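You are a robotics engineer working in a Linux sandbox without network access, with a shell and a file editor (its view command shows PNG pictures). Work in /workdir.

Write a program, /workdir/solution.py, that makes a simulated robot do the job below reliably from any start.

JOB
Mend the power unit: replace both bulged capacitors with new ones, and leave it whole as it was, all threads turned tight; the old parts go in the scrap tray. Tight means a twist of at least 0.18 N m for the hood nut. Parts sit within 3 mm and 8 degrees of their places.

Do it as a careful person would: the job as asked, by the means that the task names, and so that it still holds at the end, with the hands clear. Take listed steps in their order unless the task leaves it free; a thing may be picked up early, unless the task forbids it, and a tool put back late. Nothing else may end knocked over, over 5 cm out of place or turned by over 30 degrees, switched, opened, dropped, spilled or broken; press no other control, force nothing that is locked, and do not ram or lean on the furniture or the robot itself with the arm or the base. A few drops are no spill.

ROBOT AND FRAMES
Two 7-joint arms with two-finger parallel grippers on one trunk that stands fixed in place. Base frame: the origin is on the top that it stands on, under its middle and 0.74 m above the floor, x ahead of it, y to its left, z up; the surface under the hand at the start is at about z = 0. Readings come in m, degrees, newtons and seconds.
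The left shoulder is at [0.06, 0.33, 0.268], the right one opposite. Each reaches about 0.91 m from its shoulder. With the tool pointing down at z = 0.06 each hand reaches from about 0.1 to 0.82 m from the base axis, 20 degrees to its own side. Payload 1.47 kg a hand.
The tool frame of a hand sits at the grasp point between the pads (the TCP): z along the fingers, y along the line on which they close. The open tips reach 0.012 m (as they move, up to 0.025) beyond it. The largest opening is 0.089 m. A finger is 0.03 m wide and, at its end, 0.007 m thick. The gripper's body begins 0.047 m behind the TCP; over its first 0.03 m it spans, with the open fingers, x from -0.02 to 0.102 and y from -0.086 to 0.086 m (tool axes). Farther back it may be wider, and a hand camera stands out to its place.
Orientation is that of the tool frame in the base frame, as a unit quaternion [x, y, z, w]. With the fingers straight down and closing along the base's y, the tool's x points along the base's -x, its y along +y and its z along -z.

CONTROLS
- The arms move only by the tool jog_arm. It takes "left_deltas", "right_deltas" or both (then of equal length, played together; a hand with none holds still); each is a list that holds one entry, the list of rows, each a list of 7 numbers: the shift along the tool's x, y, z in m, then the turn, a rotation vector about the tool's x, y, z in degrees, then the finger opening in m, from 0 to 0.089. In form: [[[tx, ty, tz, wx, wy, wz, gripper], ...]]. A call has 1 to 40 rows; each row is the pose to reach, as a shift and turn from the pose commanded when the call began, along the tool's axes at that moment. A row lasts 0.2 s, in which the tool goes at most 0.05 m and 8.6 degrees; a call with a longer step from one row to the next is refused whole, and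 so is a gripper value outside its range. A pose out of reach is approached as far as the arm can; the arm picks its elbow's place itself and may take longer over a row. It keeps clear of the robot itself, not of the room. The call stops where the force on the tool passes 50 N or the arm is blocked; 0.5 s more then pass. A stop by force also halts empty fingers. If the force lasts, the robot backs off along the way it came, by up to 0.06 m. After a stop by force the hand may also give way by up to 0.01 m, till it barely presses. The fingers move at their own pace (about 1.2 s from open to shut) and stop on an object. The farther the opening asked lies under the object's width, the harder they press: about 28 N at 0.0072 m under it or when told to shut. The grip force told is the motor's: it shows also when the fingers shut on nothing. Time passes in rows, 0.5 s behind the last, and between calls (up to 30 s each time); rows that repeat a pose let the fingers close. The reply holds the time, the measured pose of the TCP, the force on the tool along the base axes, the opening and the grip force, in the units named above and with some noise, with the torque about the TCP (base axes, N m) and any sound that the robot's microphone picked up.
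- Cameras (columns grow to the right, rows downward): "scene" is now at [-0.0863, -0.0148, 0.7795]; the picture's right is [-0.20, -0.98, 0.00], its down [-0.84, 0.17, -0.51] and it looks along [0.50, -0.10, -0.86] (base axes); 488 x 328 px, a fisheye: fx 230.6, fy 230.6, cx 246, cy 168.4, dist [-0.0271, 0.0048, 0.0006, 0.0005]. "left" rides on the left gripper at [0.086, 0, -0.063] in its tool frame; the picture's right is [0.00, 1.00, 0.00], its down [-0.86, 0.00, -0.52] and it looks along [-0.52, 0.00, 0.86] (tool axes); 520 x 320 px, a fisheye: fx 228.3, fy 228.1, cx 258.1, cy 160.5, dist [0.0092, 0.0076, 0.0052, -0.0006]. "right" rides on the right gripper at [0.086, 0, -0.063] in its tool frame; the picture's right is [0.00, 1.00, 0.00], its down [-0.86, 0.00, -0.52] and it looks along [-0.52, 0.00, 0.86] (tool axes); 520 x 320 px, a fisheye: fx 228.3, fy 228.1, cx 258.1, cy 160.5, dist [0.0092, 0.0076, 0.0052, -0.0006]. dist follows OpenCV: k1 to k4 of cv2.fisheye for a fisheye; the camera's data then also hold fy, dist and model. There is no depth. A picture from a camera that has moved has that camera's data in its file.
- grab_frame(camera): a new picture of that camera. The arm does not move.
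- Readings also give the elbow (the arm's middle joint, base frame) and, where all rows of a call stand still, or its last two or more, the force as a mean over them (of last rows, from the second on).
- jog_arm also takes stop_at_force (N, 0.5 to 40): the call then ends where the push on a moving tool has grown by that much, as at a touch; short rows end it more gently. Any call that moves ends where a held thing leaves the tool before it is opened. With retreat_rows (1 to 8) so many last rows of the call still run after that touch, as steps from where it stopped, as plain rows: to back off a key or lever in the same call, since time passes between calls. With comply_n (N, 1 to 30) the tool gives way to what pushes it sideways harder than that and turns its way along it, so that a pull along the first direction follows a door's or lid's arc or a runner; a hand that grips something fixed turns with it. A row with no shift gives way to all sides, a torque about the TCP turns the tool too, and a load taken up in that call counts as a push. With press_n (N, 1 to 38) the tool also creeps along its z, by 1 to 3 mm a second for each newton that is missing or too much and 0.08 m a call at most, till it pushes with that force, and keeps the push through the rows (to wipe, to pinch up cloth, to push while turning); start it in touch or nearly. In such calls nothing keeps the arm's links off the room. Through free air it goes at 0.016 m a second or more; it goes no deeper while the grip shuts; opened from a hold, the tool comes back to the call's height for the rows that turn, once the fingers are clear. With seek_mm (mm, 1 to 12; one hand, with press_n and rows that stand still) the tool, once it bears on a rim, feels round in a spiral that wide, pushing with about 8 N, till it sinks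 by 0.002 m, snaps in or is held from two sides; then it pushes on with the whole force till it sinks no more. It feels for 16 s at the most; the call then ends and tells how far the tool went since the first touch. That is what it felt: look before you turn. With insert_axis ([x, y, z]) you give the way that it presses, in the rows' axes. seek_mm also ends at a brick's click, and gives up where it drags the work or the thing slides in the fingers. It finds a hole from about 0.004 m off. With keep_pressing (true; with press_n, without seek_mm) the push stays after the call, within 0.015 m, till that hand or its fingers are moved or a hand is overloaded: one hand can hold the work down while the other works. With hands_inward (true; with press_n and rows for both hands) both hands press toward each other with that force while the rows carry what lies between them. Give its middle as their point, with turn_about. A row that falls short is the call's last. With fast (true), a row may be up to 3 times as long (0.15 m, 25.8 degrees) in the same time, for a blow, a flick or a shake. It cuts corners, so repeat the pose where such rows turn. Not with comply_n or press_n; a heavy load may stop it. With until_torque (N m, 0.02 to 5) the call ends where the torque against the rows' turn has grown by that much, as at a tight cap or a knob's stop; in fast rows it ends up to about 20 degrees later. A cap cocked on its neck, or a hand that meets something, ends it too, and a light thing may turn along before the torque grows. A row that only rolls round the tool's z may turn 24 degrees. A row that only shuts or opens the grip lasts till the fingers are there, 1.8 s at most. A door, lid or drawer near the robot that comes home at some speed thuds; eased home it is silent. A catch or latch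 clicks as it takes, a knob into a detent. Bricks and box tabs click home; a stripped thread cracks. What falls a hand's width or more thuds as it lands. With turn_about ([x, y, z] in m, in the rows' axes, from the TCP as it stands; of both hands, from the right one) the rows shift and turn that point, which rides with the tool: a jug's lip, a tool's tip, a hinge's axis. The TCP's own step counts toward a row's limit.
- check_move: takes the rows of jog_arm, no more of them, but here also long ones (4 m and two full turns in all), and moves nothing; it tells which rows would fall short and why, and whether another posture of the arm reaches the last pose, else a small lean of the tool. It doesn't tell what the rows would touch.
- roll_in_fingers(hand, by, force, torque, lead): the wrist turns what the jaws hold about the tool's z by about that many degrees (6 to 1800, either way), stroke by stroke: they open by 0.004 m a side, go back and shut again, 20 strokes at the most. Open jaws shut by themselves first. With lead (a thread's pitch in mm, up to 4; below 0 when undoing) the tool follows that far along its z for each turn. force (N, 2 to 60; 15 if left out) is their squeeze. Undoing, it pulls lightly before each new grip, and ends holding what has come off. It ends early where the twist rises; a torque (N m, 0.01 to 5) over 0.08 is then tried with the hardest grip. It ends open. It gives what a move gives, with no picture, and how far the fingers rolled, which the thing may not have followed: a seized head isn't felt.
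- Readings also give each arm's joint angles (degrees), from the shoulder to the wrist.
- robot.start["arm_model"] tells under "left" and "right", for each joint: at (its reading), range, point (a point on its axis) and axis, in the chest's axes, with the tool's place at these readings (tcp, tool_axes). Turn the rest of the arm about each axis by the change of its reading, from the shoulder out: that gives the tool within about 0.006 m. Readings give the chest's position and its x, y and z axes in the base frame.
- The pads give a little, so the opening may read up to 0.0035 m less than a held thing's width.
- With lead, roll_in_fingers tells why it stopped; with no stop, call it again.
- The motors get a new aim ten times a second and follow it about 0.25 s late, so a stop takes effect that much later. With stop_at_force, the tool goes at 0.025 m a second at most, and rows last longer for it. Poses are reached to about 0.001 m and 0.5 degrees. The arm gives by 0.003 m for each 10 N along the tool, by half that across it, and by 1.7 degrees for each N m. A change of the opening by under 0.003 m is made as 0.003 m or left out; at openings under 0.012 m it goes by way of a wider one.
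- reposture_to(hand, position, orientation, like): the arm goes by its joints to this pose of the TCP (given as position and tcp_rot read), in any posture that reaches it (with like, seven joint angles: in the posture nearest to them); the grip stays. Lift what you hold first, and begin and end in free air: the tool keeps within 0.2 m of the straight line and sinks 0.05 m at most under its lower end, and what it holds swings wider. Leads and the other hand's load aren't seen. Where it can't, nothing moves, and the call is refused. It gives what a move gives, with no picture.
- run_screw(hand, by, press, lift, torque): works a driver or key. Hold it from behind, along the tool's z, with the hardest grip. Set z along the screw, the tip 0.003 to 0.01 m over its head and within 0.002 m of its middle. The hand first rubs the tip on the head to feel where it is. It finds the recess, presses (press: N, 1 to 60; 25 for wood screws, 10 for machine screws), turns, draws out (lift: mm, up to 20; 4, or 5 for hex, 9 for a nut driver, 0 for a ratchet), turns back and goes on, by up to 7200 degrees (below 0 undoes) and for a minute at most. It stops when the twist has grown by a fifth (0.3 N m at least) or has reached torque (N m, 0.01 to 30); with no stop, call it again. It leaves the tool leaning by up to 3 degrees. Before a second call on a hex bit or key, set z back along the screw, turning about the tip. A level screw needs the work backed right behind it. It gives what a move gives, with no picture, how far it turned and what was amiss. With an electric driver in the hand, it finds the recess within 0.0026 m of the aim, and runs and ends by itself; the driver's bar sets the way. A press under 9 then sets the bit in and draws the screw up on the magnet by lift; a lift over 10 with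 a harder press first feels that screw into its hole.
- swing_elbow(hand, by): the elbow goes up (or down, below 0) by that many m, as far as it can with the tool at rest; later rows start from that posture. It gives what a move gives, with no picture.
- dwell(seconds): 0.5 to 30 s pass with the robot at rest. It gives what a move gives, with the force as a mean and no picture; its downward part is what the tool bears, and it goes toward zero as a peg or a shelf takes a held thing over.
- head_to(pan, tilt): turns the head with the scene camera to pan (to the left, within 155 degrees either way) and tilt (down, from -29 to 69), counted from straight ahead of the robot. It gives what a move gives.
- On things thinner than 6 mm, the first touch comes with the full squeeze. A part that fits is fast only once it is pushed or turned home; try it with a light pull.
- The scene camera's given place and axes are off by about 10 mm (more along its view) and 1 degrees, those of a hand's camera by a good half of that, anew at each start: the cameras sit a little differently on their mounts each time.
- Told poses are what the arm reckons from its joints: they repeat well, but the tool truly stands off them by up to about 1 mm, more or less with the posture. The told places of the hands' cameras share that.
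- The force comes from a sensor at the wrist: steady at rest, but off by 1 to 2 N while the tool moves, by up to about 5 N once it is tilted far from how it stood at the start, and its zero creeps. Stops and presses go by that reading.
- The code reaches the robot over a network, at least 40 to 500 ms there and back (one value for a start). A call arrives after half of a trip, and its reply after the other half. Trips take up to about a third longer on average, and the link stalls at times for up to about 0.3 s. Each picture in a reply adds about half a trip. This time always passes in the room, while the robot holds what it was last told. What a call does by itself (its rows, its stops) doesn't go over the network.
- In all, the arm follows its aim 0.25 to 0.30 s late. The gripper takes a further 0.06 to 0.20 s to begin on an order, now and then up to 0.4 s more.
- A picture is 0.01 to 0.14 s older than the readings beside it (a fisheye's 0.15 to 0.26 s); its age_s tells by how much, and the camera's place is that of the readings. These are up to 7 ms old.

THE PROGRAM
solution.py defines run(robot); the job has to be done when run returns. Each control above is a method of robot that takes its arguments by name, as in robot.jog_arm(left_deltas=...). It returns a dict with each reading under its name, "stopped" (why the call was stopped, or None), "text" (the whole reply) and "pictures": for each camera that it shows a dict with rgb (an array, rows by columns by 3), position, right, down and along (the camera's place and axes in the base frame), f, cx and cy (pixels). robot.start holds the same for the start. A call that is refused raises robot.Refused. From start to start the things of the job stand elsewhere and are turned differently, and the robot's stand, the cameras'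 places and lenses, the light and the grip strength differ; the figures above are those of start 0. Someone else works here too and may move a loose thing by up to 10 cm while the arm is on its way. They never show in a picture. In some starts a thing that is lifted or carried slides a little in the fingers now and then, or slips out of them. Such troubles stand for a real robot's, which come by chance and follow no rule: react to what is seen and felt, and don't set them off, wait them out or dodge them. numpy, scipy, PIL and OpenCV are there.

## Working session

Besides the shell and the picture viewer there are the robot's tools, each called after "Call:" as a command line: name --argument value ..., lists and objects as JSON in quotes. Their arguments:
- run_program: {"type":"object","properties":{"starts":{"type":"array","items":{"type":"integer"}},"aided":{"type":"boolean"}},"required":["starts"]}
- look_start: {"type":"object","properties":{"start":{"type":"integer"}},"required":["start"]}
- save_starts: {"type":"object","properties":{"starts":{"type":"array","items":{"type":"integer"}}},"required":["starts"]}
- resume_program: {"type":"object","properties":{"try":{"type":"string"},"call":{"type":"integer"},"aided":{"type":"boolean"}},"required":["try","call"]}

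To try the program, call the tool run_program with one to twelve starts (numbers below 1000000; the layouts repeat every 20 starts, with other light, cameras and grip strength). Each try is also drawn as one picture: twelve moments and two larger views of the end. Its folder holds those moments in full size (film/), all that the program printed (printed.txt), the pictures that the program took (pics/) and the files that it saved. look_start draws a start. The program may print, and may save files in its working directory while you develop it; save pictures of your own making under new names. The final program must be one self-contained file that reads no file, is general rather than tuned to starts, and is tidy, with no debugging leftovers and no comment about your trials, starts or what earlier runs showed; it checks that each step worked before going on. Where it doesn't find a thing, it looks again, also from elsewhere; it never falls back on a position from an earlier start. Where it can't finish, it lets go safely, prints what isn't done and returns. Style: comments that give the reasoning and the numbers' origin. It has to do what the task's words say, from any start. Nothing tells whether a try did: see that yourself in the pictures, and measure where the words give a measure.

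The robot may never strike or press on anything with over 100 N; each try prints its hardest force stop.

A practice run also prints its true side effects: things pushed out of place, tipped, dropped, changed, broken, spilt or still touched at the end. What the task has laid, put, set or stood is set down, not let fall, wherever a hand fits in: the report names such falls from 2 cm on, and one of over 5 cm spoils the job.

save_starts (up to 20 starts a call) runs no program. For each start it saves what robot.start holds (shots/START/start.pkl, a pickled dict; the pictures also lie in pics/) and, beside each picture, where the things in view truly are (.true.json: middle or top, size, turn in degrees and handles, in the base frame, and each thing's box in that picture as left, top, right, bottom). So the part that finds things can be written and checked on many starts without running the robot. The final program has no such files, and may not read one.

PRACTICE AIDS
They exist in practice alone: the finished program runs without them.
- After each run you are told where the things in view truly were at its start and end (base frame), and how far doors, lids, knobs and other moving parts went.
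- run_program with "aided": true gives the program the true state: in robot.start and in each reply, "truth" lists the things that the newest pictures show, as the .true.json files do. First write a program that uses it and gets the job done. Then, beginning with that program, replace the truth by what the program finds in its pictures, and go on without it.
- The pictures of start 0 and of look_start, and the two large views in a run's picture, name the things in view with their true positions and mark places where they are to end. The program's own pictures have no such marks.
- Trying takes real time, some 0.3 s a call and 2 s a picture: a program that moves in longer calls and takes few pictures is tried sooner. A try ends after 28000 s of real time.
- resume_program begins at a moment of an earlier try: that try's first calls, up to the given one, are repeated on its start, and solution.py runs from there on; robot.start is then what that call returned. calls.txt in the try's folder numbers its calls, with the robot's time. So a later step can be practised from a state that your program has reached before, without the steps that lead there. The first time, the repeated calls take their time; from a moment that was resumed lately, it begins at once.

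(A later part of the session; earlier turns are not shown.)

```bash
cd /workdir; cat src/s2_vision.py
```

```text
# ---------------------------------------------------------------------------- shapes
# A shape lists the edges that an eye at a given place sees of a part, as short pieces in the
# part's own frame.  Seen from the eye, each piece has the higher "tone" on its left; the tone
# is a mix of red, green and blue that sets the part off from what lies round it.

Shape = namedtuple('Shape', 'edges tone size')
PALE, WARM, RED = (0.3, 0.4, 0.3), (0.7, 0.6, -1.0), (1.2, -1.2, 0.0)


def chop(corners, step, closed=True):
    """The line through the corners, cut into pieces no longer than step."""
    corners = np.asarray(corners, float)
    starts, ends = (corners, np.roll(corners, -1, 0)) if closed else (corners[:-1], corners[1:])
    counts = np.maximum(np.ceil(np.linalg.norm(ends - starts, axis=1) / step), 1).astype(int)
    side = np.repeat(np.arange(len(starts)), counts)
    index = np.arange(len(side)) - np.repeat(np.cumsum(counts) - counts, counts)
    shares = (index[:, None] + [0, 1]) / counts[side, None]
    return starts[side, None] + shares[..., None] * (ends - starts)[side, None]


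def circle(radius, z, y=0.0, count=24):
    angles = np.arange(count) * 2 * np.pi / count
    return np.column_stack([radius * np.cos(angles), y + radius * np.sin(angles), np.full(count, z)])


def rectangle(half_x, half_y, z, x=0.0, y=0.0):
    return np.array([[x + half_x, y + half_y, z], [x - half_x, y + half_y, z],
                     [x - half_x, y - half_y, z], [x + half_x, y - half_y, z]])


def lattice(half_x, half_y):
    x, y = np.meshgrid(np.arange(-half_x, half_x, 0.002), np.arange(-half_y, half_y, 0.002))
    return np.dstack([x, y, 0 * x])


def silhouette(top, depth, eye, step):
    """Outline, as the eye sees it, of the convex prism that reaches depth below the face top."""
    corners = np.vstack([top, top - [0, 0, depth]])
    ahead = corners.mean(0) - eye
    across = np.cross(ahead, np.eye(3)[np.argmin(np.abs(ahead))])
    seen = (corners - eye) @ np.column_stack([across, np.cross(across, ahead), ahead])
    flat = (seen[:, :2] / seen[:, 2:] * 1000).astype(np.float32)
    return chop(corners[cv2.convexHull(flat, returnPoints=False).ravel()], step)


def sunk(pieces):
    """The same edges with the lower tone inside: a hole, a slot or a dark body."""
    return pieces[:, ::-1]


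# Four groups of eight vent slots; the origin is the middle of the hood's top.
VENTS = np.vstack([sunk(chop(rectangle(0.0212, 0.0012, 0, x, y + 0.00636 * (k - 3.5)), 0.011))
                   for x in (-0.0288, 0.0288) for y in (-0.0617, 0.0617) for k in range(8)])


def hood_edges(eye):
    return np.vstack([VENTS, chop(rectangle(0.063, 0.114, 0), 0.012)])


def base_edges(eye):
    """The open unit: the rim of its base, and the board but for the side of the heat sink."""
    return np.vstack([chop(rectangle(0.0688, 0.1217, 0), 0.005), chop(rectangle(0.058, 0.108, 0), 0.005, closed=False)])


def bar_edges(eye):
    parts = [silhouette(rectangle(0.008, 0.107, 0), BAR_H, eye, 0.004)]
    for y in STUDS:
        # One sees through a hole between the near half of its top rim and the far half of
        # its lower rim, but only when looking down steeply.
        towards = eye - [0, y, 0]
        if np.hypot(*towards[:2]) < 0.6 * towards[2]:
            for z, side in ((0, 1), (-BAR_H, -1)):
                rim = chop(circle(0.004, z, y, 16), 0.004)
                parts.append(sunk(rim[side * (rim.mean(1) - [0, y, z]) @ towards > 0]))
    return np.vstack(parts)


def nut_edges(eye):
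    disc = silhouette(circle(0.0136, 0), 0.0102, eye, 0.004)            # over the knurl; the collar is hidden
    return np.vstack([disc, sunk(chop(circle(0.003, 0, count=8), 0.004))])


def holder_edges(eye):
    body = silhouette(rectangle(0.018, 0.053, 0), HOLDER_Z - MAT_Z, eye, 0.004)
    return np.vstack([body] + [sunk(chop(circle(0.00825, 0, y, 16), 0.004)) for y in HOLES])


def tray_edges(eye):
    rim = np.vstack([circle(0.010, 0, count=12) + corner for corner in rectangle(0.038, 0.055, 0)])
    return silhouette(rim, TRAY_Z - MAT_Z, eye, 0.006)


def cap_marks(eye):
    """The pale stripe (towards x) and the bare top (towards z); the origin is the body's middle."""
    angles = np.radians(np.linspace(-STRIPE, STRIPE, 5))
    arc = np.column_stack([CAP_R * np.cos(angles), CAP_R * np.sin(angles), np.full(5, 0.0012 - CAP_H / 2)])
    stripe = chop(np.vstack([arc, arc[::-1] * [1, 1, -1]]), 0.004)
    middles = stripe.mean(1)
    sight = (eye - middles) / np.linalg.norm(eye - middles, axis=1, keepdims=True)
    parts = [stripe[(middles * sight)[:, :2].sum(1) > 0.2 * CAP_R]]
    if eye[2] - CAP_H / 2 > 0.35 * np.linalg.norm(eye):
        parts.append(chop(circle(0.01065, CAP_H / 2), 0.004))
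    return np.vstack(parts)


def cap_edges(eye):
    body = sunk(silhouette(circle(0.0123, CAP_H / 2), CAP_H, eye, 0.004))
    middles = body.mean(1)
    on_stripe = np.abs(heading(middles.T)) < STRIPE + 10
    return np.vstack([body[~on_stripe], cap_marks(eye)])


HOOD = Shape(hood_edges, PALE, 0.135)
BASE = Shape(base_edges, WARM, 0.145)
BAR = Shape(bar_edges, RED, 0.112)
NUT = Shape(nut_edges, WARM, 0.028)
HOLDER = Shape(holder_edges, WARM, 0.070)
TRAY = Shape(tray_edges, WARM, 0.100)
CAP = Shape(cap_edges, PALE, 0.040)
HELD_CAP = Shape(cap_marks, PALE, 0.040)       # the dark fingers hide the body's outline


def lying(towards, roll=0):
    """A capacitor on its side, its top pointing to the given heading; stripe up at roll 0."""
    return turn('z', towards + 180) @ turn('y', -90) @ turn('z', roll)


# ---------------------------------------------------------------------------- seeing

Match = namedtuple('Match', 'pose quality evidence')
FAINT = 0.04                     # tone step per pixel, over brightness, that is half an edge


def best_of(matches):
    return max(matches, key=lambda match: match.evidence)


def sample(image, pixels):
    """Values of the image between its pixels; zero outside it."""
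    flat = np.asarray(pixels, np.float32).reshape(-1, pixels.shape[-2], 2)
    values = cv2.remap(image, flat, None, cv2.INTER_CUBIC)
    return values.reshape(pixels.shape[:-1] + image.shape[2:])


def slopes(rgb, tone):
    """Gradient of a tone, relative to the brightness there so that shade does not matter."""
    smooth = cv2.GaussianBlur(rgb, (0, 0), 0.7)
    plane = smooth @ np.float32(tone)
    light = cv2.GaussianBlur(rgb.max(2), (0, 0), 3) + 12
    return np.dstack([cv2.Sobel(plane, cv2.CV_32F, 1, 0), cv2.Sobel(plane, cv2.CV_32F, 0, 1)]) / (8 * light[..., None])


def saturate(gradient):
    """Keeps an edge's direction and caps its strength, so that no one edge outvotes the rest."""
    return gradient / np.sqrt((gradient ** 2).sum(-1, keepdims=True) + FAINT ** 2)


class View:
    """One picture of the hand's fisheye camera, with the tool's pose when it was taken."""

    def __init__(self, picture, tool, mount, opening):
        self.lens, self.rgb = picture, picture['rgb'].astype(np.float32)
        self.tool, self.eye, self.opening = tool, tool @ mount, opening
        self.gradients = {}

    def pixels(self, points):
        ray = self.eye.local(points)
        radius = np.hypot(ray[..., 0], ray[..., 1]) + 1e-12
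        angle = np.arctan2(radius, ray[..., 2])
        scale = angle * np.polyval([*self.lens['dist'][::-1], 1], angle ** 2) / radius
        return ray[..., :2] * scale[..., None] * [self.lens['f'], self.lens['fy']] + [self.lens['cx'], self.lens['cy']]

    def shows(self, points):
        """Which points are in the picture and not behind a finger."""
        pixels = self.pixels(points)
        seen = np.all((pixels > 4) & (pixels < np.subtract(self.rgb.shape[1::-1], 5)), -1)
        eye = self.tool.local(self.eye.p)
        sight = self.tool.local(points) - eye
        for x in (0.015, 0.005, -0.005, -0.015):                        # slices through the fingers
            share = (x - eye[0]) / np.minimum(sight[..., 0], -1e-9)
            beside = np.abs(eye[1] + share * sight[..., 1]) - self.opening / 2
            up = REACH_OF_TIPS - eye[2] - share * sight[..., 2]
            seen &= (share > 1) | (up < -0.002) | (beside < -0.001) | (beside > finger_thickness(up) + 0.002)
        return seen

    def colours(self, points):
        return sample(self.rgb, self.pixels(points))

    def gradient(self, tone):
        if tone not in self.gradients:
            self.gradients[tone] = slopes(self.rgb, tone)
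        return self.gradients[tone]

    def plan(self, centre, half, step):
        """The level plane through centre as seen from above: x to the right, y upward."""
        offsets = np.arange(-half, half + 1) * step
        x, y = np.meshgrid(offsets, -offsets)
        return self.colours(centre + np.dstack([x, y, 0 * x]))


def left_normals(ends):
    """Normals, as long as the pieces, of pieces given in picture coordinates (rows downward)."""
    run = ends[:, 1] - ends[:, 0]
    return np.column_stack([run[:, 1], -run[:, 0]])


def search(view, shape, centre, reach, turns):
    """Slides the shape's edges over the level plane through centre, in each of the turns.

    Returns the placements within reach of centre that beat their neighbours, best first."""
    height = view.eye.p[2] - centre[2]
    step = np.linalg.norm(view.eye.p - centre) / view.lens['f']         # about one pixel
    half, slide = int(shape.size / step), int(reach / step) + 1
    field = saturate(slopes(view.plan(centre, half + slide, step), shape.tone))
    field = cv2.GaussianBlur(field, (0, 0), 0.8)
    scores, lengths = [], []
    for R in turns:
        pose = Pose(centre, R)
        rays = pose(shape.edges(pose.local(view.eye.p))) - view.eye.p
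        ends = (view.eye.p + rays * height / -rays[..., 2:] - centre)[..., :2] * [1, -1] / step
        normals = left_normals(ends)
        cells = np.clip(np.rint(ends.mean(1)).astype(int) + half, 0, 2 * half)
        kernel = np.zeros((2 * half + 1, 2 * half + 1, 2), np.float32)
        np.add.at(kernel, (cells[:, 1], cells[:, 0]), normals)
        lengths.append(np.linalg.norm(normals, axis=1).sum() + 1e-9)
        # Turns show different amounts of edge: prefer the one that explains the most of them.
        scores.append(cv2.matchTemplate(field, kernel, cv2.TM_CCORR) - np.float32(0.25 * lengths[-1]))
    best, which = np.max(scores, 0), np.argmax(scores, 0)
    rows, columns = np.nonzero(best == cv2.dilate(best, np.ones((int(0.02 / step) | 1,) * 2)))
    peaks = sorted(zip(best[rows, columns], rows, columns), reverse=True)[:4]
    return [Match(Pose(centre + np.array([column - slide, slide - row, 0]) * step, turns[which[row, column]]),
                  score / lengths[which[row, column]] + 0.25, score) for score, row, column in peaks]


def trace(view, shape, pose, reach):
    """For each piece of edge in view, finds the steepest step of tone within reach (pixels).

    Returns the pieces' middles (own frame), normals and lengths (pixels), where along the
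    normal the step lies, and how well the picture agrees with the edge as it is placed now."""
    pieces = shape.edges(pose.local(view.eye.p))
    pieces = pieces[view.shows(pose(pieces.mean(1)))]
    if not len(pieces):
        return None
    middles = pieces.mean(1)
    normals = left_normals(view.pixels(pose(pieces)))
    lengths = np.linalg.norm(normals, axis=1) + 1e-9
    normals /= lengths[:, None]
    offsets = np.arange(-reach, reach + 0.01, 0.125)
    spots = view.pixels(pose(middles))[:, None] + offsets[:, None] * normals[:, None]
    gradient = sample(view.gradient(shape.tone), spots)
    steepness = np.einsum('ijk,ik->ij', gradient, normals)
    peak = steepness.argmax(1)
    rows = np.arange(len(peak))
    agreement = np.einsum('ijk,ik->ij', saturate(gradient), normals)
    found = np.clip(agreement[rows, peak], 0, 1) * (peak > 0) * (peak < len(offsets) - 1)
    goals = (spots[rows, peak] * normals).sum(1)
    return middles, normals, lengths, goals, found, agreement[:, len(offsets) // 2]


def fit(views, shape, guess, rise=0.0, tilt=0.0, spin=20.0):
    """Moves the guess until the shape's edges lie on those of the pictures.

    rise (m), tilt and spin (about the part's own z) say how far the guess may be off."""
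    slack = np.maximum([0.01, 0.01, rise, tilt, tilt, spin], 1e-7)
    step = np.zeros(6)
    for reach in (3.0, 2.0, 1.5, 1.5):
        traces = [(view, trace(view, shape, guess.nudged(step * slack), reach)) for view in views]
        traces = [(view, found) for view, found in traces if found]

        def misfit(step):
            pose = guess.nudged(step * slack)
            return np.concatenate([step] + [((view.pixels(pose(middles)) * normals).sum(1) - goals) * found
                                            * np.sqrt(np.minimum(lengths, 6) / 2)
                                            for view, (middles, normals, lengths, goals, found, _) in traces])

        step = least_squares(misfit, step, loss='soft_l1', f_scale=0.5, max_nfev=6).x
    pose = guess.nudged(step * slack)
    traces = [found for found in (trace(view, shape, pose, 0.125) for view in views) if found]
    lengths = np.concatenate([[0]] + [found[2] for found in traces])
    agreement = np.concatenate([[0]] + [found[5] for found in traces])
    whole = sum(np.linalg.norm(left_normals(view.pixels(pose(shape.edges(pose.local(view.eye.p))))), axis=1).sum()
                for view in views)
    # Edges outside the picture count half against the match, so that a sliver cannot pass.
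    quality = lengths @ agreement / max((lengths.sum() + whole) / 2, 1)
    return Match(pose, quality, lengths @ (agreement - 0.4))


def refine(view, shape, guess, reach=0.012, rise=0.002):
    """Fits a shape that is expected within reach, and some degrees, of the guess."""
    turns = [guess.R @ turn('z', angle) for angle in range(-8, 9, 2)]
    return fit([view], shape, search(view, shape, guess.p, reach, turns)[0].pose, rise)


def triangulate(views, shape, guess):
    """Fits a shape to several views, its height being unsure along the first one's line of sight."""
    sight = (guess.p - views[0].eye.p) / (guess.p[2] - views[0].eye.p[2])
    return best_of(fit(views, shape, Pose(guess.p + rise * sight, guess.R), rise=0.004) for rise in np.linspace(-0.008, 0.008, 5))


def scan(view, shape, centre, span, turns):
    """Rough placements within span of centre, best first.

    A part with some height looks different from place to place, so the area goes by tiles."""
    count = int(np.ceil(span / (1.2 * shape.size)))
    offsets = (np.arange(count) * 2 + 1 - count) * span / count
    tiles = [centre + [x, y, 0] for x in offsets for y in offsets]
    return sorted((match for tile in tiles if count == 1 or view.shows(tile)
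                   for match in search(view, shape, tile, span / count, turns)), key=lambda match: -match.evidence)


def pins_show(views, cap, end):
    """How clearly thin bright lines stand out beyond one end (-1 or 1) of a lying capacitor.

    Blue is used because the pins are bright in it and the wood and the tray are not."""
    clearest = 0.0
    for view in views:
        if end * cap.local(view.eye.p)[2] < -0.045:                     # the body hides that end
            continue
        side = np.cross(cap.R[:, 2], view.eye.p - cap.p)
        side /= np.linalg.norm(side)
        beyond = end * (CAP_H / 2 + np.linspace(0.002, 0.006, 5))
        points = cap.p + beyond[:, None, None] * cap.R[:, 2] + np.linspace(-0.009, 0.009, 37)[:, None] * side
        profile = view.colours(points)[..., 2].mean(0, keepdims=True)
        lines = cv2.morphologyEx(profile, cv2.MORPH_TOPHAT, np.ones((1, 9)))
        clearest = max(clearest, lines.max() / (profile.mean() + 12))
    return clearest


def stained(views, cap):
    """Share of a capacitor's top that is brown from leaking: 0.6 if it is bulged, else none."""
    top = cap(np.vstack([circle(radius, CAP_H / 2) for radius in (0.003, 0.005, 0.007, 0.0085)]))
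    brown = []
    for view in views:
        sight = view.eye.p - top.mean(0)
        if sight @ cap.R[:, 2] > 0.3 * np.linalg.norm(sight):
            red, _, blue = view.colours(top).T
            brown.extend((red > 1.8 * blue + 8)[view.shows(top)])
    return np.mean(brown) if brown else 0.0


def stripe_heading(views, cap):
    """Which way a standing capacitor's stripe faces; if no view shows it, away from them all."""
    ring = circle(CAP_R, 0, count=120)
    skin = cap.p + ring + np.linspace(-0.012, 0.012, 5)[:, None, None] * cap.R[:, 2]
    votes = np.zeros(len(ring))
    for view in views:
        sight = view.eye.p - skin
        facing = view.shows(skin) & ((sight * ring).sum(-1) > 0.15 * CAP_R * np.linalg.norm(sight, axis=-1))
        if facing.any():
            # The stripe is over twice as bright as the body, which is most of what is seen.
            bright = view.colours(skin).min(-1)
            votes += (facing * np.clip(bright / (np.percentile(bright[facing], 25) + 5) - 1.5, -0.5, 0.5)).sum(0)
    angles = heading(ring.T)
    gaps = np.abs(wrap(angles[:, None] - angles))
    return angles[np.argmax(((gaps < STRIPE) + 0.02 * (1 - gaps / 180)) @ votes)]


def covered(view, place, half_x, half_y):
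    """Share of a rectangle on the tray's floor where something hides its yellow."""
    red, green, blue = view.colours(place(lattice(half_x, half_y))).T
    return np.mean(np.minimum(red, 1.25 * green) < 2 * blue + 8)


def plain(view, place, half_x, half_y):
    """Whether the picture shows a level rectangle whole and without a sharp edge in it."""
    points = place(lattice(half_x, half_y))
    if not view.shows(points).all():
        return False
    steep = [np.linalg.norm(sample(view.gradient(tone), view.pixels(points)), axis=-1) for tone in (PALE, WARM)]
    return np.count_nonzero(np.maximum(*steep) > 1.5 * FAINT) < 5


def calibrate(views, mount, hood):
    """The camera's true seat on the hand and the hood's pose, from several views of the hood.

    The told seat is off by some millimetres, more than a pin's or a stud's play.  The hood's
    vents make a sharp pattern, and only the true seat lets all views agree on where it is."""
    marks = rectangle(0.05, 0.085, 0)
    for _ in range(2):
        views = [View(view.lens, view.tool, mount, view.opening) for view in views]
        seen = []
        for view in views:
            rough = [search(view, HOOD, hood.p + [0, 0, rise], 0.025, [hood.R @ turn('z', a) for a in (-2, 0, 2)])[0]
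                     for rise in (-0.008, 0, 0.008)]
            match = fit([view], HOOD, max(rough, key=lambda m: m.quality).pose, rise=0.02, tilt=3)
            if match.quality > 0.4:
                seen.append((view, view.pixels(match.pose(marks))))
        if len(seen) < 4:
            return mount, hood, np.inf

        def solution(x):
            return mount.nudged(x[:6] * np.repeat([0.001, 1], 3)), hood.nudged([x[6] / 1000, x[7] / 1000, 0, 0, 0, x[8]])

        def misfit(x):
            seat, place = solution(x)
            for view, _ in seen:
                view.eye = view.tool @ seat
            return np.concatenate([(view.pixels(place(marks)) - pixels).ravel() for view, pixels in seen])

        result = least_squares(misfit, np.zeros(9), loss='soft_l1', f_scale=0.5)
        mount, hood = solution(result.x)
    return mount, hood, np.sqrt(np.mean(result.fun ** 2))
```

```bash
cd /workdir; cat src/s3_arm.py src/s4_hand.py
```

```text
# ---------------------------------------------------------------------------- moving

class Trouble(Exception):
    """A step did not work; it may be worth another try."""


class Dropped(Trouble):
    """What the fingers held is no longer between them."""


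class Moved(Trouble):
    """The unit is not where it was."""


# Where the tool is: at yaw 0 the camera is on the robot's side; a positive lean tips the
# camera's side up.  The yaw is never wrapped, for the wrist cannot turn all the way round.
Stance = namedtuple('Stance', 'p yaw lean', defaults=(0.0,))
WRIST_RANGE = 150.0              # of the last joint's 175: nearer its end the elbow swings away


def tool_pose(stance):
    return Pose(stance.p, turn('z', stance.yaw) @ turn('y', stance.lean) @ np.diag([-1.0, 1.0, -1.0]))


def raised(stance, by):
    return stance._replace(p=stance.p + [0, 0, by])


def between(a, b, share):
    return Stance(*(u + share * (v - u) for u, v in zip(a, b)))


class Arm:
    """One arm, moved along straight lines between stances."""

    def __init__(self, robot, side):
        self.robot, self.side = robot, side
        self.shoulder = np.array([0.06, 0.33 if side == 'left' else -0.33, 0.268])
        self.read(robot.start)
        # Yaws are counted so that the wrist is in the middle with the camera away from the shoulder.
        self.aim = self.measured(self.joints[6] + heading(self.pose.p - self.shoulder) + 180)._replace(lean=0.0)
        self.opening = min(self.width, 0.089)
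        self.holding = None      # width of the thing in the fingers

    def read(self, reply):
        def reading(name):
            return np.array(reply[f'{self.side}_{name}'], float)

        self.pose = Pose(reading('position'), Rotation.from_quat(reading('tcp_rot')).as_matrix())
        self.force, self.torque = reading('contact_force'), reading('wrist_torque')
        self.width, self.joints = float(reading('gripper_width')), reading('joint angles')
        self.text = reply['text']

    def measured(self, near_yaw):
        R = self.pose.R
        yaw = near_yaw + wrap(heading(R[:, 1]) - 90 - near_yaw)
        return Stance(self.pose.p, yaw, np.degrees(np.arctan2(R[2, 0], -R[2, 2])))

    def middle_yaw(self, point):
        """The yaw at which the left wrist would be in the middle of its range above point."""
        swing = wrap(heading(point - self.shoulder) - heading(self.aim.p - self.shoulder))
        return self.aim.yaw - self.joints[6] + swing

    def easy_yaw(self, point, yaw, period=360, spread=WRIST_RANGE):
        """The like of yaw that is nearest the middle of the wrist's range, or as near as it goes."""
        middle = self.middle_yaw(point)
        return middle + np.clip(wrap(yaw - middle, period), -spread, spread)

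    def deltas(self, rows):
        """jog_arm's argument for (stance, opening) rows."""
        start, table = tool_pose(self.aim), []
        for stance, opening in rows:
            step = start.inverse() @ tool_pose(stance)
            spin = Rotation.from_matrix(step.R).as_rotvec(degrees=True)
            if stance.lean == self.aim.lean == 0:                       # a plain roll may pass 180
                spin = [0, 0, self.aim.yaw - stance.yaw]
            table.append([float(value) for value in (*step.p, *spin, opening)])
        return {f'{self.side}_deltas': [table]}

    def line(self, start, goal, opening, stride=0.045, twist=23.9):
        """Rows from start to goal, each within jog_arm's limits."""
        length, yaw, lean = np.linalg.norm(goal.p - start.p), goal.yaw - start.yaw, goal.lean - start.lean
        if start.lean or goal.lean or length > 0.005:
            twist = min(twist, 8.4)
        count = int(np.ceil(max(length / stride, np.hypot(yaw, lean) / twist, 1) - 1e-9))
        return [(between(start, goal, k / count), opening) for k in range(1, count)] + [(goal, opening)]

    def play(self, rows, **options):
        """Runs the rows; returns whether they were stopped on the way."""
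        while rows:
            # A turn with a lean is written as one rotation vector, so it has to stay under 180.
            count = next((k for k, (stance, _) in enumerate(rows[:40]) if k and (stance.lean or self.aim.lean)
                          and abs(stance.yaw - self.aim.yaw) + abs(stance.lean - self.aim.lean) > 170), 40)
            batch, rows = rows[:count], rows[count:]
            reply = self.robot.jog_arm(**self.deltas(batch), **options)
            self.read(reply)
            if reply['stopped']:
                path = [(self.aim, self.opening)] + batch
                passed = [(between(a, b, share), opening) for (a, _), (b, opening) in zip(path, path[1:])
                          for share in np.linspace(0, 1, 21)]
                self.aim, self.opening = min(passed, key=lambda row: np.hypot(*self.error(row[0]) * [1000, 1]))
            else:
                self.aim, self.opening = batch[-1]
            if self.holding and self.opening == 0 and self.width < self.holding - 0.006:
                self.holding = None
                raise Dropped('the part slipped out of the fingers')
            if reply['stopped']:
                return True
        return False

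    def error(self, stance):
        """How far the tool is from the stance: (m, degrees)."""
        spin = Rotation.from_matrix(self.pose.R.T @ tool_pose(stance).R).magnitude()
        return np.array([np.linalg.norm(self.pose.p - stance.p), np.degrees(spin)])

    def go(self, *stances, opening=None, exact=False):
        """Through free air by way of the stances.  exact: correct even half a millimetre."""
        opening = self.opening if opening is None else opening
        goal, rows = stances[-1], []
        for start, end in zip((self.aim,) + stances, stances):
            rows += self.line(start, end, opening)
        if self.play(rows + rows[-1:]):                                 # the last row twice, to come to rest
            raise Trouble('the hand was stopped on its way')
        distance, angle = self.error(goal)
        if distance > 0.0015 or angle > 0.8:
            self.aim = self.measured(goal.yaw)
            if distance > 0.012 or angle > 5:
                raise Trouble('the hand fell short of its goal')
        elif exact and distance > 0.0005:
            # The joints' play adds to a short move, so only part of the error is made up.
            self.aim = goal._replace(p=goal.p + 0.6 * (self.pose.p - goal.p))
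        else:
            return
        self.play(self.line(self.aim, goal, opening) + [(goal, opening)])

    def feel(self, goal, force, stride=0.005):
        """Slowly to the goal; returns whether a push of that force ended the move first."""
        return self.play(self.line(self.aim, goal, self.opening, stride), stop_at_force=force)

    def press(self, force, seconds, **options):
        """Pushes along the tool with a steady force."""
        self.play([(self.aim, self.opening)] * round(seconds / 0.2), press_n=force, **options)
        self.aim = self.measured(self.aim.yaw)._replace(lean=self.aim.lean)

    def fingers(self, opening):
        self.holding = None
        self.play([(self.aim, opening)])

    def straighten(self):
        """Puts the elbow back on top, the tool ending where it is; it may stray by some cm."""
        swing = heading(self.aim.p - self.shoulder)
        self.read(self.robot.reposture_to(
            hand=self.side, position=self.aim.p.tolist(), orientation=Rotation.from_matrix(tool_pose(self.aim).R).as_quat().tolist(),
            like=[-float(swing), 0, 0, 135, 0, 55, float(wrap(self.aim.yaw - swing - 180))]))

    def reaches(self, *stances):
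        """Whether the arm can go by way of the stances without falling short."""
        rows = [(between(start, end, share), self.opening)
                for start, end in zip((self.aim,) + stances, stances) for share in (0.25, 0.5, 0.75, 1)]
        return 'every row is in reach' in self.robot.check_move(**self.deltas(rows))['text']


# ---------------------------------------------------------------------------- room for the hand

# Something in the way, as an upright block: its level pose (with the height of its top) and size.
Block = namedtuple('Block', 'top half_x half_y')


def gripper_points(opening):
    """Points on the fingers, their links and the gripper's body, in the tool frame."""
    points = []
    for up in (0, 0.005, 0.010, 0.015, 0.025, 0.035, 0.045, 0.06):     # above the fingertips
        points += [[x, side * (opening / 2 + y), REACH_OF_TIPS - up] for side in (-1, 1)
                   for x in np.linspace(-0.015, 0.015, 7) for y in np.linspace(0, finger_thickness(up), 4)]
    wide = 0.0415 + opening / 2                                         # 0.086 when fully open
    points += [[x, y, -0.047] for x in np.linspace(-0.02, 0.102, 14) for y in np.linspace(-wide, wide, 14)]
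    # Further back: the camera on one side, the motor's round housing on the other.
    points += [[x, y, z] for x in (0.11, -0.04) for y in np.linspace(-0.04, 0.04, 9) for z in (-0.077, -0.11, -0.15)]
    return np.array(points)


def clearance(points, blocks):
    """The least distance of the points from the blocks; below zero if one is inside."""
    least = np.inf
    for block in blocks:
        local = block.top.local(points)
        beside = np.maximum(np.abs(local[:, 0]) - block.half_x, np.abs(local[:, 1]) - block.half_y)
        least = min(least, np.maximum(beside, local[:, 2]).min())
    return least


def cap_block(cap):
    """A capacitor with its pins, standing or lying."""
    flat = np.hypot(*cap.R[:2, 2])
    middle = cap([0, 0, -PIN_H / 2])
    top = cap.p[2] + abs(cap.R[2, 2]) * CAP_H / 2 + flat * CAP_R
    return Block(level(middle, top, heading(cap.R[:, 2])), max(CAP_R, flat * (CAP_H + PIN_H) / 2), CAP_R)


def tray_blocks(tray):
    return [Block(tray @ Pose([side * 0.046, 0, 0]), 0.002, 0.065) for side in (-1, 1)] + \
           [Block(tray @ Pose([0, side * 0.063, 0]), 0.048, 0.002) for side in (-1, 1)]


def unit_blocks(unit, sockets):
    """The open unit: base, heat sink with transformer, studs and the capacitors in it."""
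    return [Block(unit @ Pose([0, 0, BOARD_Z - 0.002]), 0.069, 0.122), Block(unit @ Pose([0.044, 0, 0.06]), 0.015, 0.08)] + \
           [Block(unit @ Pose([0, y, STUD_Z]), 0.008, 0.008) for y in STUDS] + \
           [Block(unit @ Pose([0, y, BOARD_Z + CAP_H]), CAP_R, CAP_R) for y in sockets]


def stance_for(held, point, yaw, lean=None):
    """The stance at that yaw which has a held part's origin at point; without a lean, upright."""
    if lean is None:
        lean = np.degrees(np.arctan2(held.R[0, 2], -held.R[2, 2]))
        lean = lean if abs(lean) > 0.7 else 0.0
    return Stance(point - tool_pose(Stance(np.zeros(3), yaw, lean))(held.p), yaw, lean)


def yaw_in_hand(held):
    """By how much the upright part's yaw exceeds the tool's."""
    return (tool_pose(stance_for(held, np.zeros(3), 0.0)) @ held).yaw


def side_grasps(cap, yaw, lean, shifts):
    """(stance, opening) pairs that take a lying capacitor across its body, the roomiest first.

    The lowest corner of the fingertips stays 1.5 mm above what the capacitor lies on."""
    tool = tool_pose(Stance(np.zeros(3), yaw, lean)).R
    floor = cap.p[2] - CAP_R * np.hypot(*cap.R[:2, 2]) - abs(cap.R[2, 2]) * CAP_H / 2
    lowest = floor + 0.0015 - REACH_OF_TIPS * tool[2, 2] + 0.015 * abs(tool[2, 0])
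    for opening, aside in ((0.037, 0), (0.034, 0.0025), (0.034, -0.0025), (0.029, 0)):
        for shift in shifts:
            middle = cap([0, 0, shift]) + aside * tool[:, 1]
            depth = max((middle[2] - lowest) / tool[2, 2], 0.013)
            yield Stance(middle - depth * tool[:, 2], yaw, lean), opening


def roomiest(grasps, blocks):
    """The first grasp with 3 mm of room, else the one with the most: (room, stance, opening)."""
    rated = [(min(clearance(tool_pose(stance)(gripper_points(opening)), blocks), 0.003), stance, opening)
             for stance, opening in grasps]
    return max(rated, key=lambda grasp: grasp[0], default=(-np.inf, None, None))
```

```bash
cd /workdir; sed -n 1,430p src/s5_job.py
```

```text
# ---------------------------------------------------------------------------- the job

# A part that is looked for.  height: of its top over what it lies on; step: between the yaws
# that a search tries.  If it comes off the unit, also seat: its top's pose there; above: of the
# grasp point over its top; width: between the shut fingers; opening: of the fingers as they come
# down round it; rest: where it waits, on the free left of the mat; room: half size needed there.
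Part = namedtuple('Part', 'name shape height step seat above width opening rest room', defaults=[None] * 6)
NUTS = [Part(name, NUT, NUT_H, 180, Pose([0, stud, HOOD_Z + NUT_H]), 0.0145, 2 * NUT_R, 0.040, (x, 0.296), (0.022, 0.022))
        for name, stud, x in zip(('left nut', 'right nut'), STUDS, (-0.055, 0.045))]
HOOD_PART = Part('hood', HOOD, HOOD_H, 3, Pose([0, 0, HOOD_Z]), 0.028, 0.016, 0.040, (-0.005, 0.205), (0.066, 0.117))
BAR_PART = Part('clamp bar', BAR, BAR_H, 2, Pose([0, 0, BAR_Z]), 0.0187, 0.016, 0.032, (-0.005, 0.336), (0.016, 0.11))
TRAY_PART = Part('tray', TRAY, TRAY_Z - MAT_Z, 5)
HOLDER_PART = Part('holder', HOLDER, HOLDER_Z - MAT_Z, 5)

TRAVEL_Z = 0.135                 # keeps the fingertips 13 mm over the handle, the highest thing
THREAD = 0.006                   # length over which a nut engages
STROKE = 270.0                   # of the wrist, when it turns a nut
TIGHT = 0.30                     # N m aimed at: the 0.18 asked for, with room for the sensor's error
CAP_ABOVE = 0.022                # grasp point over a standing capacitor's middle
LYING_TURNS = [lying(towards, roll) for towards in range(0, 180, 10) for roll in (0, 25, -25, 55, -55, 90, -90, 180)]
STANDING_TURNS = [turn('z', yaw) for yaw in range(0, 360, 15)]
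# Where to try if a part does not go in: twice at the aim, then round it by about a hole's play.
NUDGES = [np.zeros(3)] * 2 + [turn('z', angle) @ [0.0013, 0, 0] for angle in (0, 180, 90, 270)]


def camera_pose(picture):
    u, _, vt = np.linalg.svd(np.column_stack([picture['right'], picture['down'], picture['along']]))
    return Pose(picture['position'], u @ vt)


def stands(cap):
    return abs(cap.R[2, 2]) > 0.7


class Job:
    def __init__(self, robot):
        self.robot, self.arm = robot, Arm(robot, 'left')
        self.told_mount = self.arm.pose.inverse() @ camera_pose(robot.start['pictures']['left'])
        self.mount = self.told_mount
        self.unit = None         # level pose at table height; y runs along the row of sockets
        self.site = None         # where the unit first stood; the mat and the leaflet go by this
        self.hood_seat = HOOD_PART.seat                                 # in the unit's frame
        self.filled, self.bulged = set(SOCKETS), []
        self.tray = self.holder = None
        self.scrapped = 0.0      # share of the tray's floor that was covered at the last count
        self.loose = {}          # last known pose of each part that is off its seat, by name
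        self.load = self.held = None                                    # name, and pose in the tool's frame
        self.haven = None        # (point, yaw) where the load can be put back

    # ------------------------------------------------------------------------ looking

    def look(self):
        picture = self.robot.grab_frame(camera='left')['pictures']['left']
        return View(picture, camera_pose(picture) @ self.told_mount.inverse(), self.mount, self.arm.width)

    def travel(self, goal, opening=None, over=TRAVEL_Z, exact=False):
        """Up, across at a safe height, and down to the goal."""
        here, route = self.arm.aim, []
        if here.p[2] < over - 0.002:
            route.append(here._replace(p=at_height(here.p, over)))
        across = [at_height(end.p, max(over, end.p[2])) for end in (here, goal)]
        if self.site and apart(*across) > 0.12:
            # The leaflet stands 0.14 m behind the unit's middle: stay in front of it.
            for end, stance in zip(across, (here, goal)):
                if self.site.local(end)[0] > 0.07:
                    route.append(stance._replace(p=self.site([0.05, *self.site.local(end)[1:]])))
        route.append(goal._replace(p=across[1]))
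        if goal.p[2] < over:
            route.append(goal)
        self.arm.go(*route, opening=opening, exact=exact)

    def look_at(self, point, yaw=None, z=TRAVEL_Z, size=0.0):
        """A picture with the point nearly under the camera, clear of the fingers and their shade.

        The picture ends just behind the camera, so a thing of some size is put further forward."""
        yaw = self.side_yaw(point) if yaw is None else yaw
        height = z + 0.063 - point[2]
        ahead = turn('z', yaw) @ [0.086 - max(0.22 * height, size - 0.2 * height), 0, 0]
        self.travel(Stance(self.within_reach(at_height(point, z) + ahead), yaw))
        return self.look()

    def side_yaw(self, point):
        """Camera towards the robot's right, as for all work in the unit, or as near that as it goes."""
        return self.arm.easy_yaw(point, self.site.yaw + 90, spread=120)

    def within_reach(self, point):
        """The nearest place where the left hand can point straight down, short of the leaflet."""
        x, y, z = self.site.local(point)
        if x > 0.08 and abs(y) < 0.33:
            point = self.site([0.08, y, z])
        out = (point - self.arm.shoulder) * [1, 1, 0]
        return point + out * (np.clip(np.linalg.norm(out), 0.23, 0.68) / np.linalg.norm(out) - 1)

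    def places_round(self, near):
        """Where to look for a thing that is not just where it was expected, the nearest first."""
        grid = [self.site([x, y, near[2]]) for x in (-0.02, -0.16) for y in np.arange(-0.45, 0.46, 0.15)]
        places = [near + self.site.R @ [0, y, 0] for y in (0, -0.1, 0.1)] + sorted(grid, key=lambda p: apart(p, near))
        return [place for place in places if apart(self.within_reach(place), place) < 0.1]

    def over_unit(self, point, margin=0.006):
        return np.all(np.abs(self.unit.local(point)[:2]) < np.add([0.069, 0.122], margin))

    def floors(self, point, margin):
        """Heights that a thing within margin of the point can rest on."""
        x, y, _ = self.site.local(point)
        heights = [MAT_Z] + [0.0] * int(x < -0.19 + margin or abs(y) > 0.36 - margin)
        if self.over_unit(point, margin):
            heights += [BOARD_Z, BOARD_Z + CAP_H] if HOOD_PART.name in self.loose else [HOOD_Z]
        return heights

    def known_pose(self, part):
        return self.loose.get(part.name) or self.unit @ part.seat

    def locate(self, part, expected):
        """Finds a part where it is expected, else round there; returns its pose and a close view."""
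        twins = [self.known_pose(nut) for nut in NUTS if part.shape is NUT and nut is not part]

        def wanted(match, quality):
            return match.quality > quality and all(apart(match.pose.p, twin.p) > 0.02 for twin in twins)

        def confirm(guess):
            view = self.look_at(guess.p, z=max(TRAVEL_Z, guess.p[2] + 0.09), size=part.shape.size)
            match = refine(view, part.shape, guess, rise=0.05 * part.shape.size)
            if match.quality < 0.7:                                     # it may lie askew on something
                match = fit([view], part.shape, match.pose, rise=0.01, tilt=8)
            self.note('locate', part.name, match.quality, match.pose.p * 1000, match.pose.yaw)
            if wanted(match, 0.7):
                return match.pose @ Pose(R=turn('z', 180 * round(wrap(expected.yaw - match.pose.yaw) / 180))), view

        found = confirm(expected)
        turns = [turn('z', yaw) for yaw in range(0, 180, part.step)]
        for place in [] if found else self.places_round(expected.p):
            view = self.look_at(place, z=0.18, size=0.08)
            guesses = [fit([view], part.shape, match.pose, rise=0.004) for floor in self.floors(place, 0.15)
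                       for match in scan(view, part.shape, at_height(place, floor + part.height), 0.15, turns)[:3]]
            for match in sorted((match for match in guesses if wanted(match, 0.5)), key=lambda match: -match.quality)[:2]:
                found = found or confirm(match.pose)
            if found:
                break
        if not found:
            raise Trouble(f'the {part.name} is not to be found')
        return found

    def locate_tray(self):
        """The first guess, here and for the holder, is its usual place on the mat."""
        pose, view = self.locate(TRAY_PART, self.tray or self.site @ Pose([0, -0.28, TRAY_Z]))
        self.tray = level(pose.p, pose.p[2], pose.yaw)
        return view

    def locate_holder(self):
        pose, view = self.locate(HOLDER_PART, self.holder or self.site @ Pose([-0.08, -0.225, HOLDER_Z]))
        self.holder = level(pose.p, min(self.floors(pose.p, 0.02), key=lambda z: abs(z + HOLDER_PART.height - pose.p[2]))
                            + HOLDER_PART.height, pose.yaw)
        return view

    def blocks(self):
        blocks = unit_blocks(self.unit, self.filled) + (tray_blocks(self.tray) if self.tray else [])
        return blocks + ([Block(self.holder, 0.018, 0.053)] if self.holder else [])

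    def note(self, *words):
        pass

    # ------------------------------------------------------------------------ the unit

    def find_unit(self):
        """Finds the hood, and from it both the unit and the true seat of the camera."""
        turns = [turn('z', yaw) for yaw in range(-90, 90, 3)]
        for y in (0.12, 0.28, -0.04):
            self.travel(Stance(np.array([0.36, y, 0.27]), 180.0))
            view = self.look()
            # Uncalibrated, the camera's height is off by enough to matter to the vents' spacing.
            rough = [scan(view, HOOD, np.array([0.37, y, HOOD_Z + rise]), 0.16, turns)[0] for rise in (-0.01, 0, 0.01)]
            match = best_of(fit([view], HOOD, guess.pose, rise=0.02, tilt=3) for guess in rough)
            self.note('hood', match.quality, match.pose.p * 1000, match.pose.yaw)
            if match.quality > 0.65:
                break
        else:
            raise Trouble('the unit is not to be found')
        hood = level(match.pose.p, HOOD_Z, wrap(match.pose.yaw, 180))
        views = []
        for x, y, yaw in ((0, 0, 255), (-0.03, 0.05, 180), (-0.03, -0.05, 180), (-0.04, 0, 90), (0.04, 0, 90)):
            self.travel(Stance(hood([x, y, 0.095]), hood.yaw + yaw))
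            views.append(self.look())
        mount, hood, misfit = calibrate(views, self.mount, hood)
        self.note('calibrated', misfit, hood.p * 1000, hood.yaw, (mount.p - self.mount.p) * 1000)
        if misfit > 0.7:                                                # pixels; 0.2 to 0.4 is usual
            raise Trouble('the views of the hood do not agree')
        self.mount = mount
        self.unit = self.site = level(hood.p, 0, hood.yaw)

    def unit_face(self):
        """What shows of the unit just now, and where that is in the unit's frame."""
        return (BASE, Pose([0, 0, BASE_Z])) if HOOD_PART.name in self.loose else (HOOD, self.hood_seat)

    def sight_unit(self):
        """Measures the unit anew, wherever within 0.12 m it now stands."""
        shape, seat = self.unit_face()
        for rise in (0.13, 0.17, 0.13):
            face = self.unit @ seat
            view = self.look_at(face.p, 90 + self.unit.yaw, face.p[2] + rise, shape.size)
            match = refine(view, shape, face, rise=0)
            self.note('sight', match.quality, (match.pose.p - face.p) * 1000, match.pose.yaw - face.yaw)
            if match.quality < 0.6:
                turns = [face.R @ turn('z', yaw) for yaw in range(-45, 46, 3)]
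                match = best_of(fit([view], shape, guess.pose) for guess in search(view, shape, face.p, 0.12, turns))
            if match.quality > 0.45:
                self.unit = match.pose @ seat.inverse()
                if match.quality > 0.55 and apart(match.pose.p, face.p) < 0.015:
                    return
        raise Trouble('the unit is not where it was')

    def check_unit(self, view):
        """Makes sure from a close view that the unit has not been moved, and follows a small shift."""
        shape, seat = self.unit_face()
        face = self.unit @ seat
        match = fit([view], shape, face, spin=2)
        shift = apart(match.pose.p, face.p)
        self.note('unit', match.quality, (match.pose.p - face.p) * 1000, match.pose.yaw - face.yaw)
        if match.quality < 0.25 or shift > 0.0025:
            raise Moved('the unit has moved')
        if match.quality > 0.5 and shift > 0.001:                       # less is within the view's error
            self.unit = match.pose @ seat.inverse()

    # ------------------------------------------------------------------------ taking and laying down

    def grip(self, name, pose, stance, width):
        """Down from above with open fingers, and shut; the width tells whether the part is there."""
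        arm = self.arm
        if arm.feel(stance, 7) and arm.pose.p[2] > stance.p[2] + 0.004:
            raise Trouble('the fingers met something on the way down')
        arm.fingers(0)
        if not -0.004 < arm.width - width < 0.003:
            raise Trouble(f'the fingers closed on {arm.width:.3f} m instead of {width:.3f} m')
        arm.holding, self.load, self.haven = width, name, None
        self.held = arm.pose.inverse() @ pose
        self.held.p[1] = 0                                              # the closing fingers centre it

    def recheck(self, shape, view):
        """Finds the load in a picture: it may have slid or swung between the fingers."""
        guess = view.tool @ self.held
        guess = search(view, shape, guess.p, 0.008, [guess.R @ turn('z', yaw) for yaw in (0, -2, 2, -4, 4)])[0].pose
        match = fit([view], shape, guess)
        free = fit([view], shape, match.pose, rise=0.004, tilt=4)
        now, slid = (view.tool.inverse() @ m.pose for m in (match, free))
        self.note('held', match.quality, now.p * 1000, yaw_in_hand(now), 'was', self.held.p * 1000, yaw_in_hand(self.held),
                  'free', free.quality, slid.p * 1000, slid.R[:2, 2] * 57.3)
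        # Height and tilt are less sure from one view, so they count only if they clearly fit better.
        if free.quality > match.quality + 0.12:
            match = free
        if match.quality < 0.4:
            raise Trouble(f'the {self.load} does not sit in the fingers as it should')
        self.held = view.tool.inverse() @ match.pose

    def pick(self, part, pose, view):
        """Takes hold of a located part by its middle."""
        def grasp():
            yaw = self.side_yaw(pose.p) if part.shape is NUT else self.arm.easy_yaw(pose.p, pose.yaw + 90, 180)
            return Stance(pose.p + [0, 0, part.above], yaw)

        first = grasp()
        self.travel(raised(first, 0.04), part.opening)
        close = self.look()
        match = triangulate([view, close], part.shape, pose)
        self.note('pick', part.name, match.quality, match.pose.p * 1000, match.pose.yaw)
        # Someone may have moved it since the last picture.
        if fit([close], part.shape, match.pose).quality < 0.4 or match.quality < 0.5:
            raise Trouble(f'the {part.name} is no longer where it was seen')
        pose = match.pose
        stance = grasp()._replace(yaw=first.yaw + wrap(grasp().yaw - first.yaw, 180))
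        self.arm.go(raised(stance, 0.025), exact=True)
        self.grip(part.name, pose, stance, part.width)

    def lower(self, stance, depth=0.004):
        """Lowers the load till it rests, at most depth under the stance; returns how much too high."""
        self.arm.feel(raised(stance, -depth), 3.5, stride=0.002)
        return self.arm.pose.p[2] - stance.p[2]

    def release(self, opening, rise=0.05):
        """Opens the fingers and lifts them clear; returns where the load was left."""
        pose = self.arm.pose @ self.held
        self.load = None
        self.arm.fingers(opening)
        self.arm.go(raised(self.arm.aim, rise))
        return pose

    def let_go(self):
        """After trouble: sets the load down, where it came from if it can, and lifts the hand clear."""
        arm = self.arm
        try:
            if arm.holding and self.haven:
                self.travel(raised(stance_for(self.held, *self.haven), 0.014), over=0.185)
            if arm.holding:
                arm.feel(arm.aim._replace(p=at_height(arm.aim.p, 0.02)), 4, stride=0.003)
        except Trouble as trouble:
            print(f'setting down: {trouble}')
        if self.load:
            self.loose[self.load], self.load = arm.pose @ self.held, None
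        if arm.opening == 0:
            arm.fingers(min(arm.width + 0.010, 0.089))
        if arm.aim.p[2] < TRAVEL_Z:
            arm.go(arm.aim._replace(p=at_height(arm.aim.p, TRAVEL_Z)))
        if arm.aim.lean:
            arm.go(arm.aim._replace(lean=0.0))

    def free_spot(self, wish, half_x, half_y):
        """The bare place nearest to wish (a level pose on the mat) with room for a rectangle."""
        steps = sorted(((x, y) for x in np.arange(-0.09, 0.061, 0.015) for y in np.arange(-0.09, 0.091, 0.015)),
                       key=lambda step: np.hypot(*step))
        for yaw in (90, 180):
            view = self.look_at(wish.p, self.site.yaw + yaw, 0.22)
            for x, y in steps:
                spot = Pose(wish.p + self.site.R @ [x, y, 0], wish.R)
                if apart(self.within_reach(spot.p), spot.p) < 0.001 and plain(view, spot, half_x, half_y) \
                        and clearance(spot(rectangle(half_x, half_y, 0)), self.blocks()) > 0:
                    return spot
        raise Trouble('there is no room to lay a part down')

    # ------------------------------------------------------------------------ nuts, hood and bar

    def seated(self, part, pose):
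        """A nut counts as soon as it is on its stud."""
        offset = self.unit.local(pose.p) - part.seat.p
        if part.shape is NUT:
            return np.hypot(*offset[:2]) < 0.005
        return np.linalg.norm(offset) < 0.003 and abs(wrap(pose.yaw - self.unit.yaw, 180)) < 2

    def take_off(self, part):
        """Moves a part from the unit to a bare place on the mat, turned across the unit's row."""
        arm = self.arm
        spot = self.free_spot(self.site @ level(part.rest, MAT_Z, 90), *part.room)
        pose = self.known_pose(part)
        if part.name in self.loose or part.shape is not NUT:
            pose, view = self.locate(part, pose)
        if not self.over_unit(pose.p) and pose.p[2] < MAT_Z + part.height + 0.004:
            self.loose[part.name] = pose                                # it fell, and lies well enough
            return
        if part.shape is NUT and self.seated(part, pose):
            self.unscrew(part)
        else:
            self.pick(part, pose, view)
        clear = STUD_Z + 0.004 + part.height + part.above
        if arm.feel(raised(arm.aim, max(clear - arm.aim.p[2], 0.005)), 12):
            raise Trouble(f'the {part.name} does not come off')
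        yaw = self.side_yaw(spot.p) if part.shape is NUT else arm.easy_yaw(spot.p, spot.yaw - yaw_in_hand(self.held))
        stance = stance_for(self.held, spot.p + [0, 0, part.height], yaw)
        self.travel(raised(stance, 0.014), over=max(TRAVEL_Z, clear + 0.01))
        self.note('laid', part.name, self.lower(stance, MAT_Z + 0.004))
        self.loose[part.name] = self.release(part.opening)

    def mate(self, shape, seat, entry, home):
        """Brings the load down on pins or studs, trying round the aim if it does not enter.

        seat: where its origin ends, in the unit's frame; entry: how far above that it first
        meets them; home(stance) makes the last of the way and tells whether it got there."""
        arm = self.arm

        def stance(nudge):
            if shape is NUT:
                return stance_for(self.held, self.unit(seat.p + nudge), self.side_yaw(self.unit(seat.p)))
            return stance_for(self.held, self.unit(seat.p + nudge), arm.easy_yaw(self.unit(seat.p), (self.unit @ seat).yaw - yaw_in_hand(self.held)))

        for nudge in NUDGES:
            arm.go(raised(stance(nudge), entry + 0.006))
            view = self.look()
            self.recheck(shape, view)
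            if shape is not HOOD:                                       # the hood hides the unit
                self.check_unit(view)
            arm.go(raised(stance(nudge), entry + 0.003), exact=True)
            if home(stance(nudge)):
                return
            arm.go(raised(arm.aim, 0.008))
        raise Trouble(f'the {self.load} does not go in')

    def sink(self, stance):
        """The way home for a part with holes: it must get all the way down before it touches."""
        if not self.arm.feel(raised(stance, 0.008), 4, stride=0.003):
            self.lower(stance)
        self.note('sunk', (self.arm.pose.p - stance.p) * 1000, self.arm.force)
        return self.arm.pose.p[2] - stance.p[2] < 0.004

    def put_back(self, part):
        """Sets a part on the studs again, the same way round as it was."""
        if part.shape is not NUT and self.over_unit(self.loose[part.name].p):
            if self.is_back(part):
                return
            self.take_off(part)
        self.sight_unit()
        pose, view = self.locate(part, self.loose[part.name])
        if not self.seated(part, pose):
            self.loose[part.name] = pose
            self.pick(part, pose, view)
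            self.haven = pose.p, self.arm.aim.yaw
            # A loose nut comes to rest on the start of the thread.
            seat = part.seat @ Pose([0, 0, THREAD * (part.shape is NUT)])
            entry = STUD_Z + part.height - seat.p[2]
            yaw = self.side_yaw(self.unit(seat.p)) if part.shape is NUT else self.arm.easy_yaw(self.unit.p, self.unit.yaw - yaw_in_hand(self.held))
            above = raised(stance_for(self.held, self.unit(seat.p), yaw), entry + 0.014)
            self.travel(above, over=max(above.p[2], TRAVEL_Z + 0.005))
            self.mate(part.shape, seat, entry, self.sink)
            self.loose[part.name] = self.release(part.opening, 0.04)
        if not self.is_back(part):
            raise Trouble(f'the {part.name} is not in its place')

    def is_back(self, part):
        """Looks where the part is; if on its seat, it no longer counts as loose."""
        pose, _ = self.locate(part, self.loose[part.name])
        self.note('back', part.name, (self.unit.local(pose.p) - part.seat.p) * 1000, wrap(pose.yaw - self.unit.yaw, 180))
        self.loose[part.name] = pose
        if not self.seated(part, pose):
            return False
        del self.loose[part.name]
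        if part is HOOD_PART:
            self.hood_seat = self.unit.inverse() @ level(pose.p, HOOD_Z, self.unit.yaw + wrap(pose.yaw - self.unit.yaw, 180))
        return True

    def straddle(self, nut):
        """Brings the open fingers down round the nut on its stud; returns the grasp point."""
        arm = self.arm
        above = self.unit(nut.seat.p) + [0, 0, 0.045]
        self.travel(Stance(above, self.side_yaw(above)), nut.opening)
        self.check_unit(self.look())
        stance = Stance(self.unit(nut.seat.p) + [0, 0, nut.above], arm.aim.yaw)
        arm.go(raised(stance, 0.024), exact=True)
        if arm.feel(stance, 7):
            raise Trouble('the fingers met something on the way down')
        return stance.p

    def wind_up(self, point, way):
        """Rows that open, roll back and shut on the nut, and the stance where the stroke ends.
```

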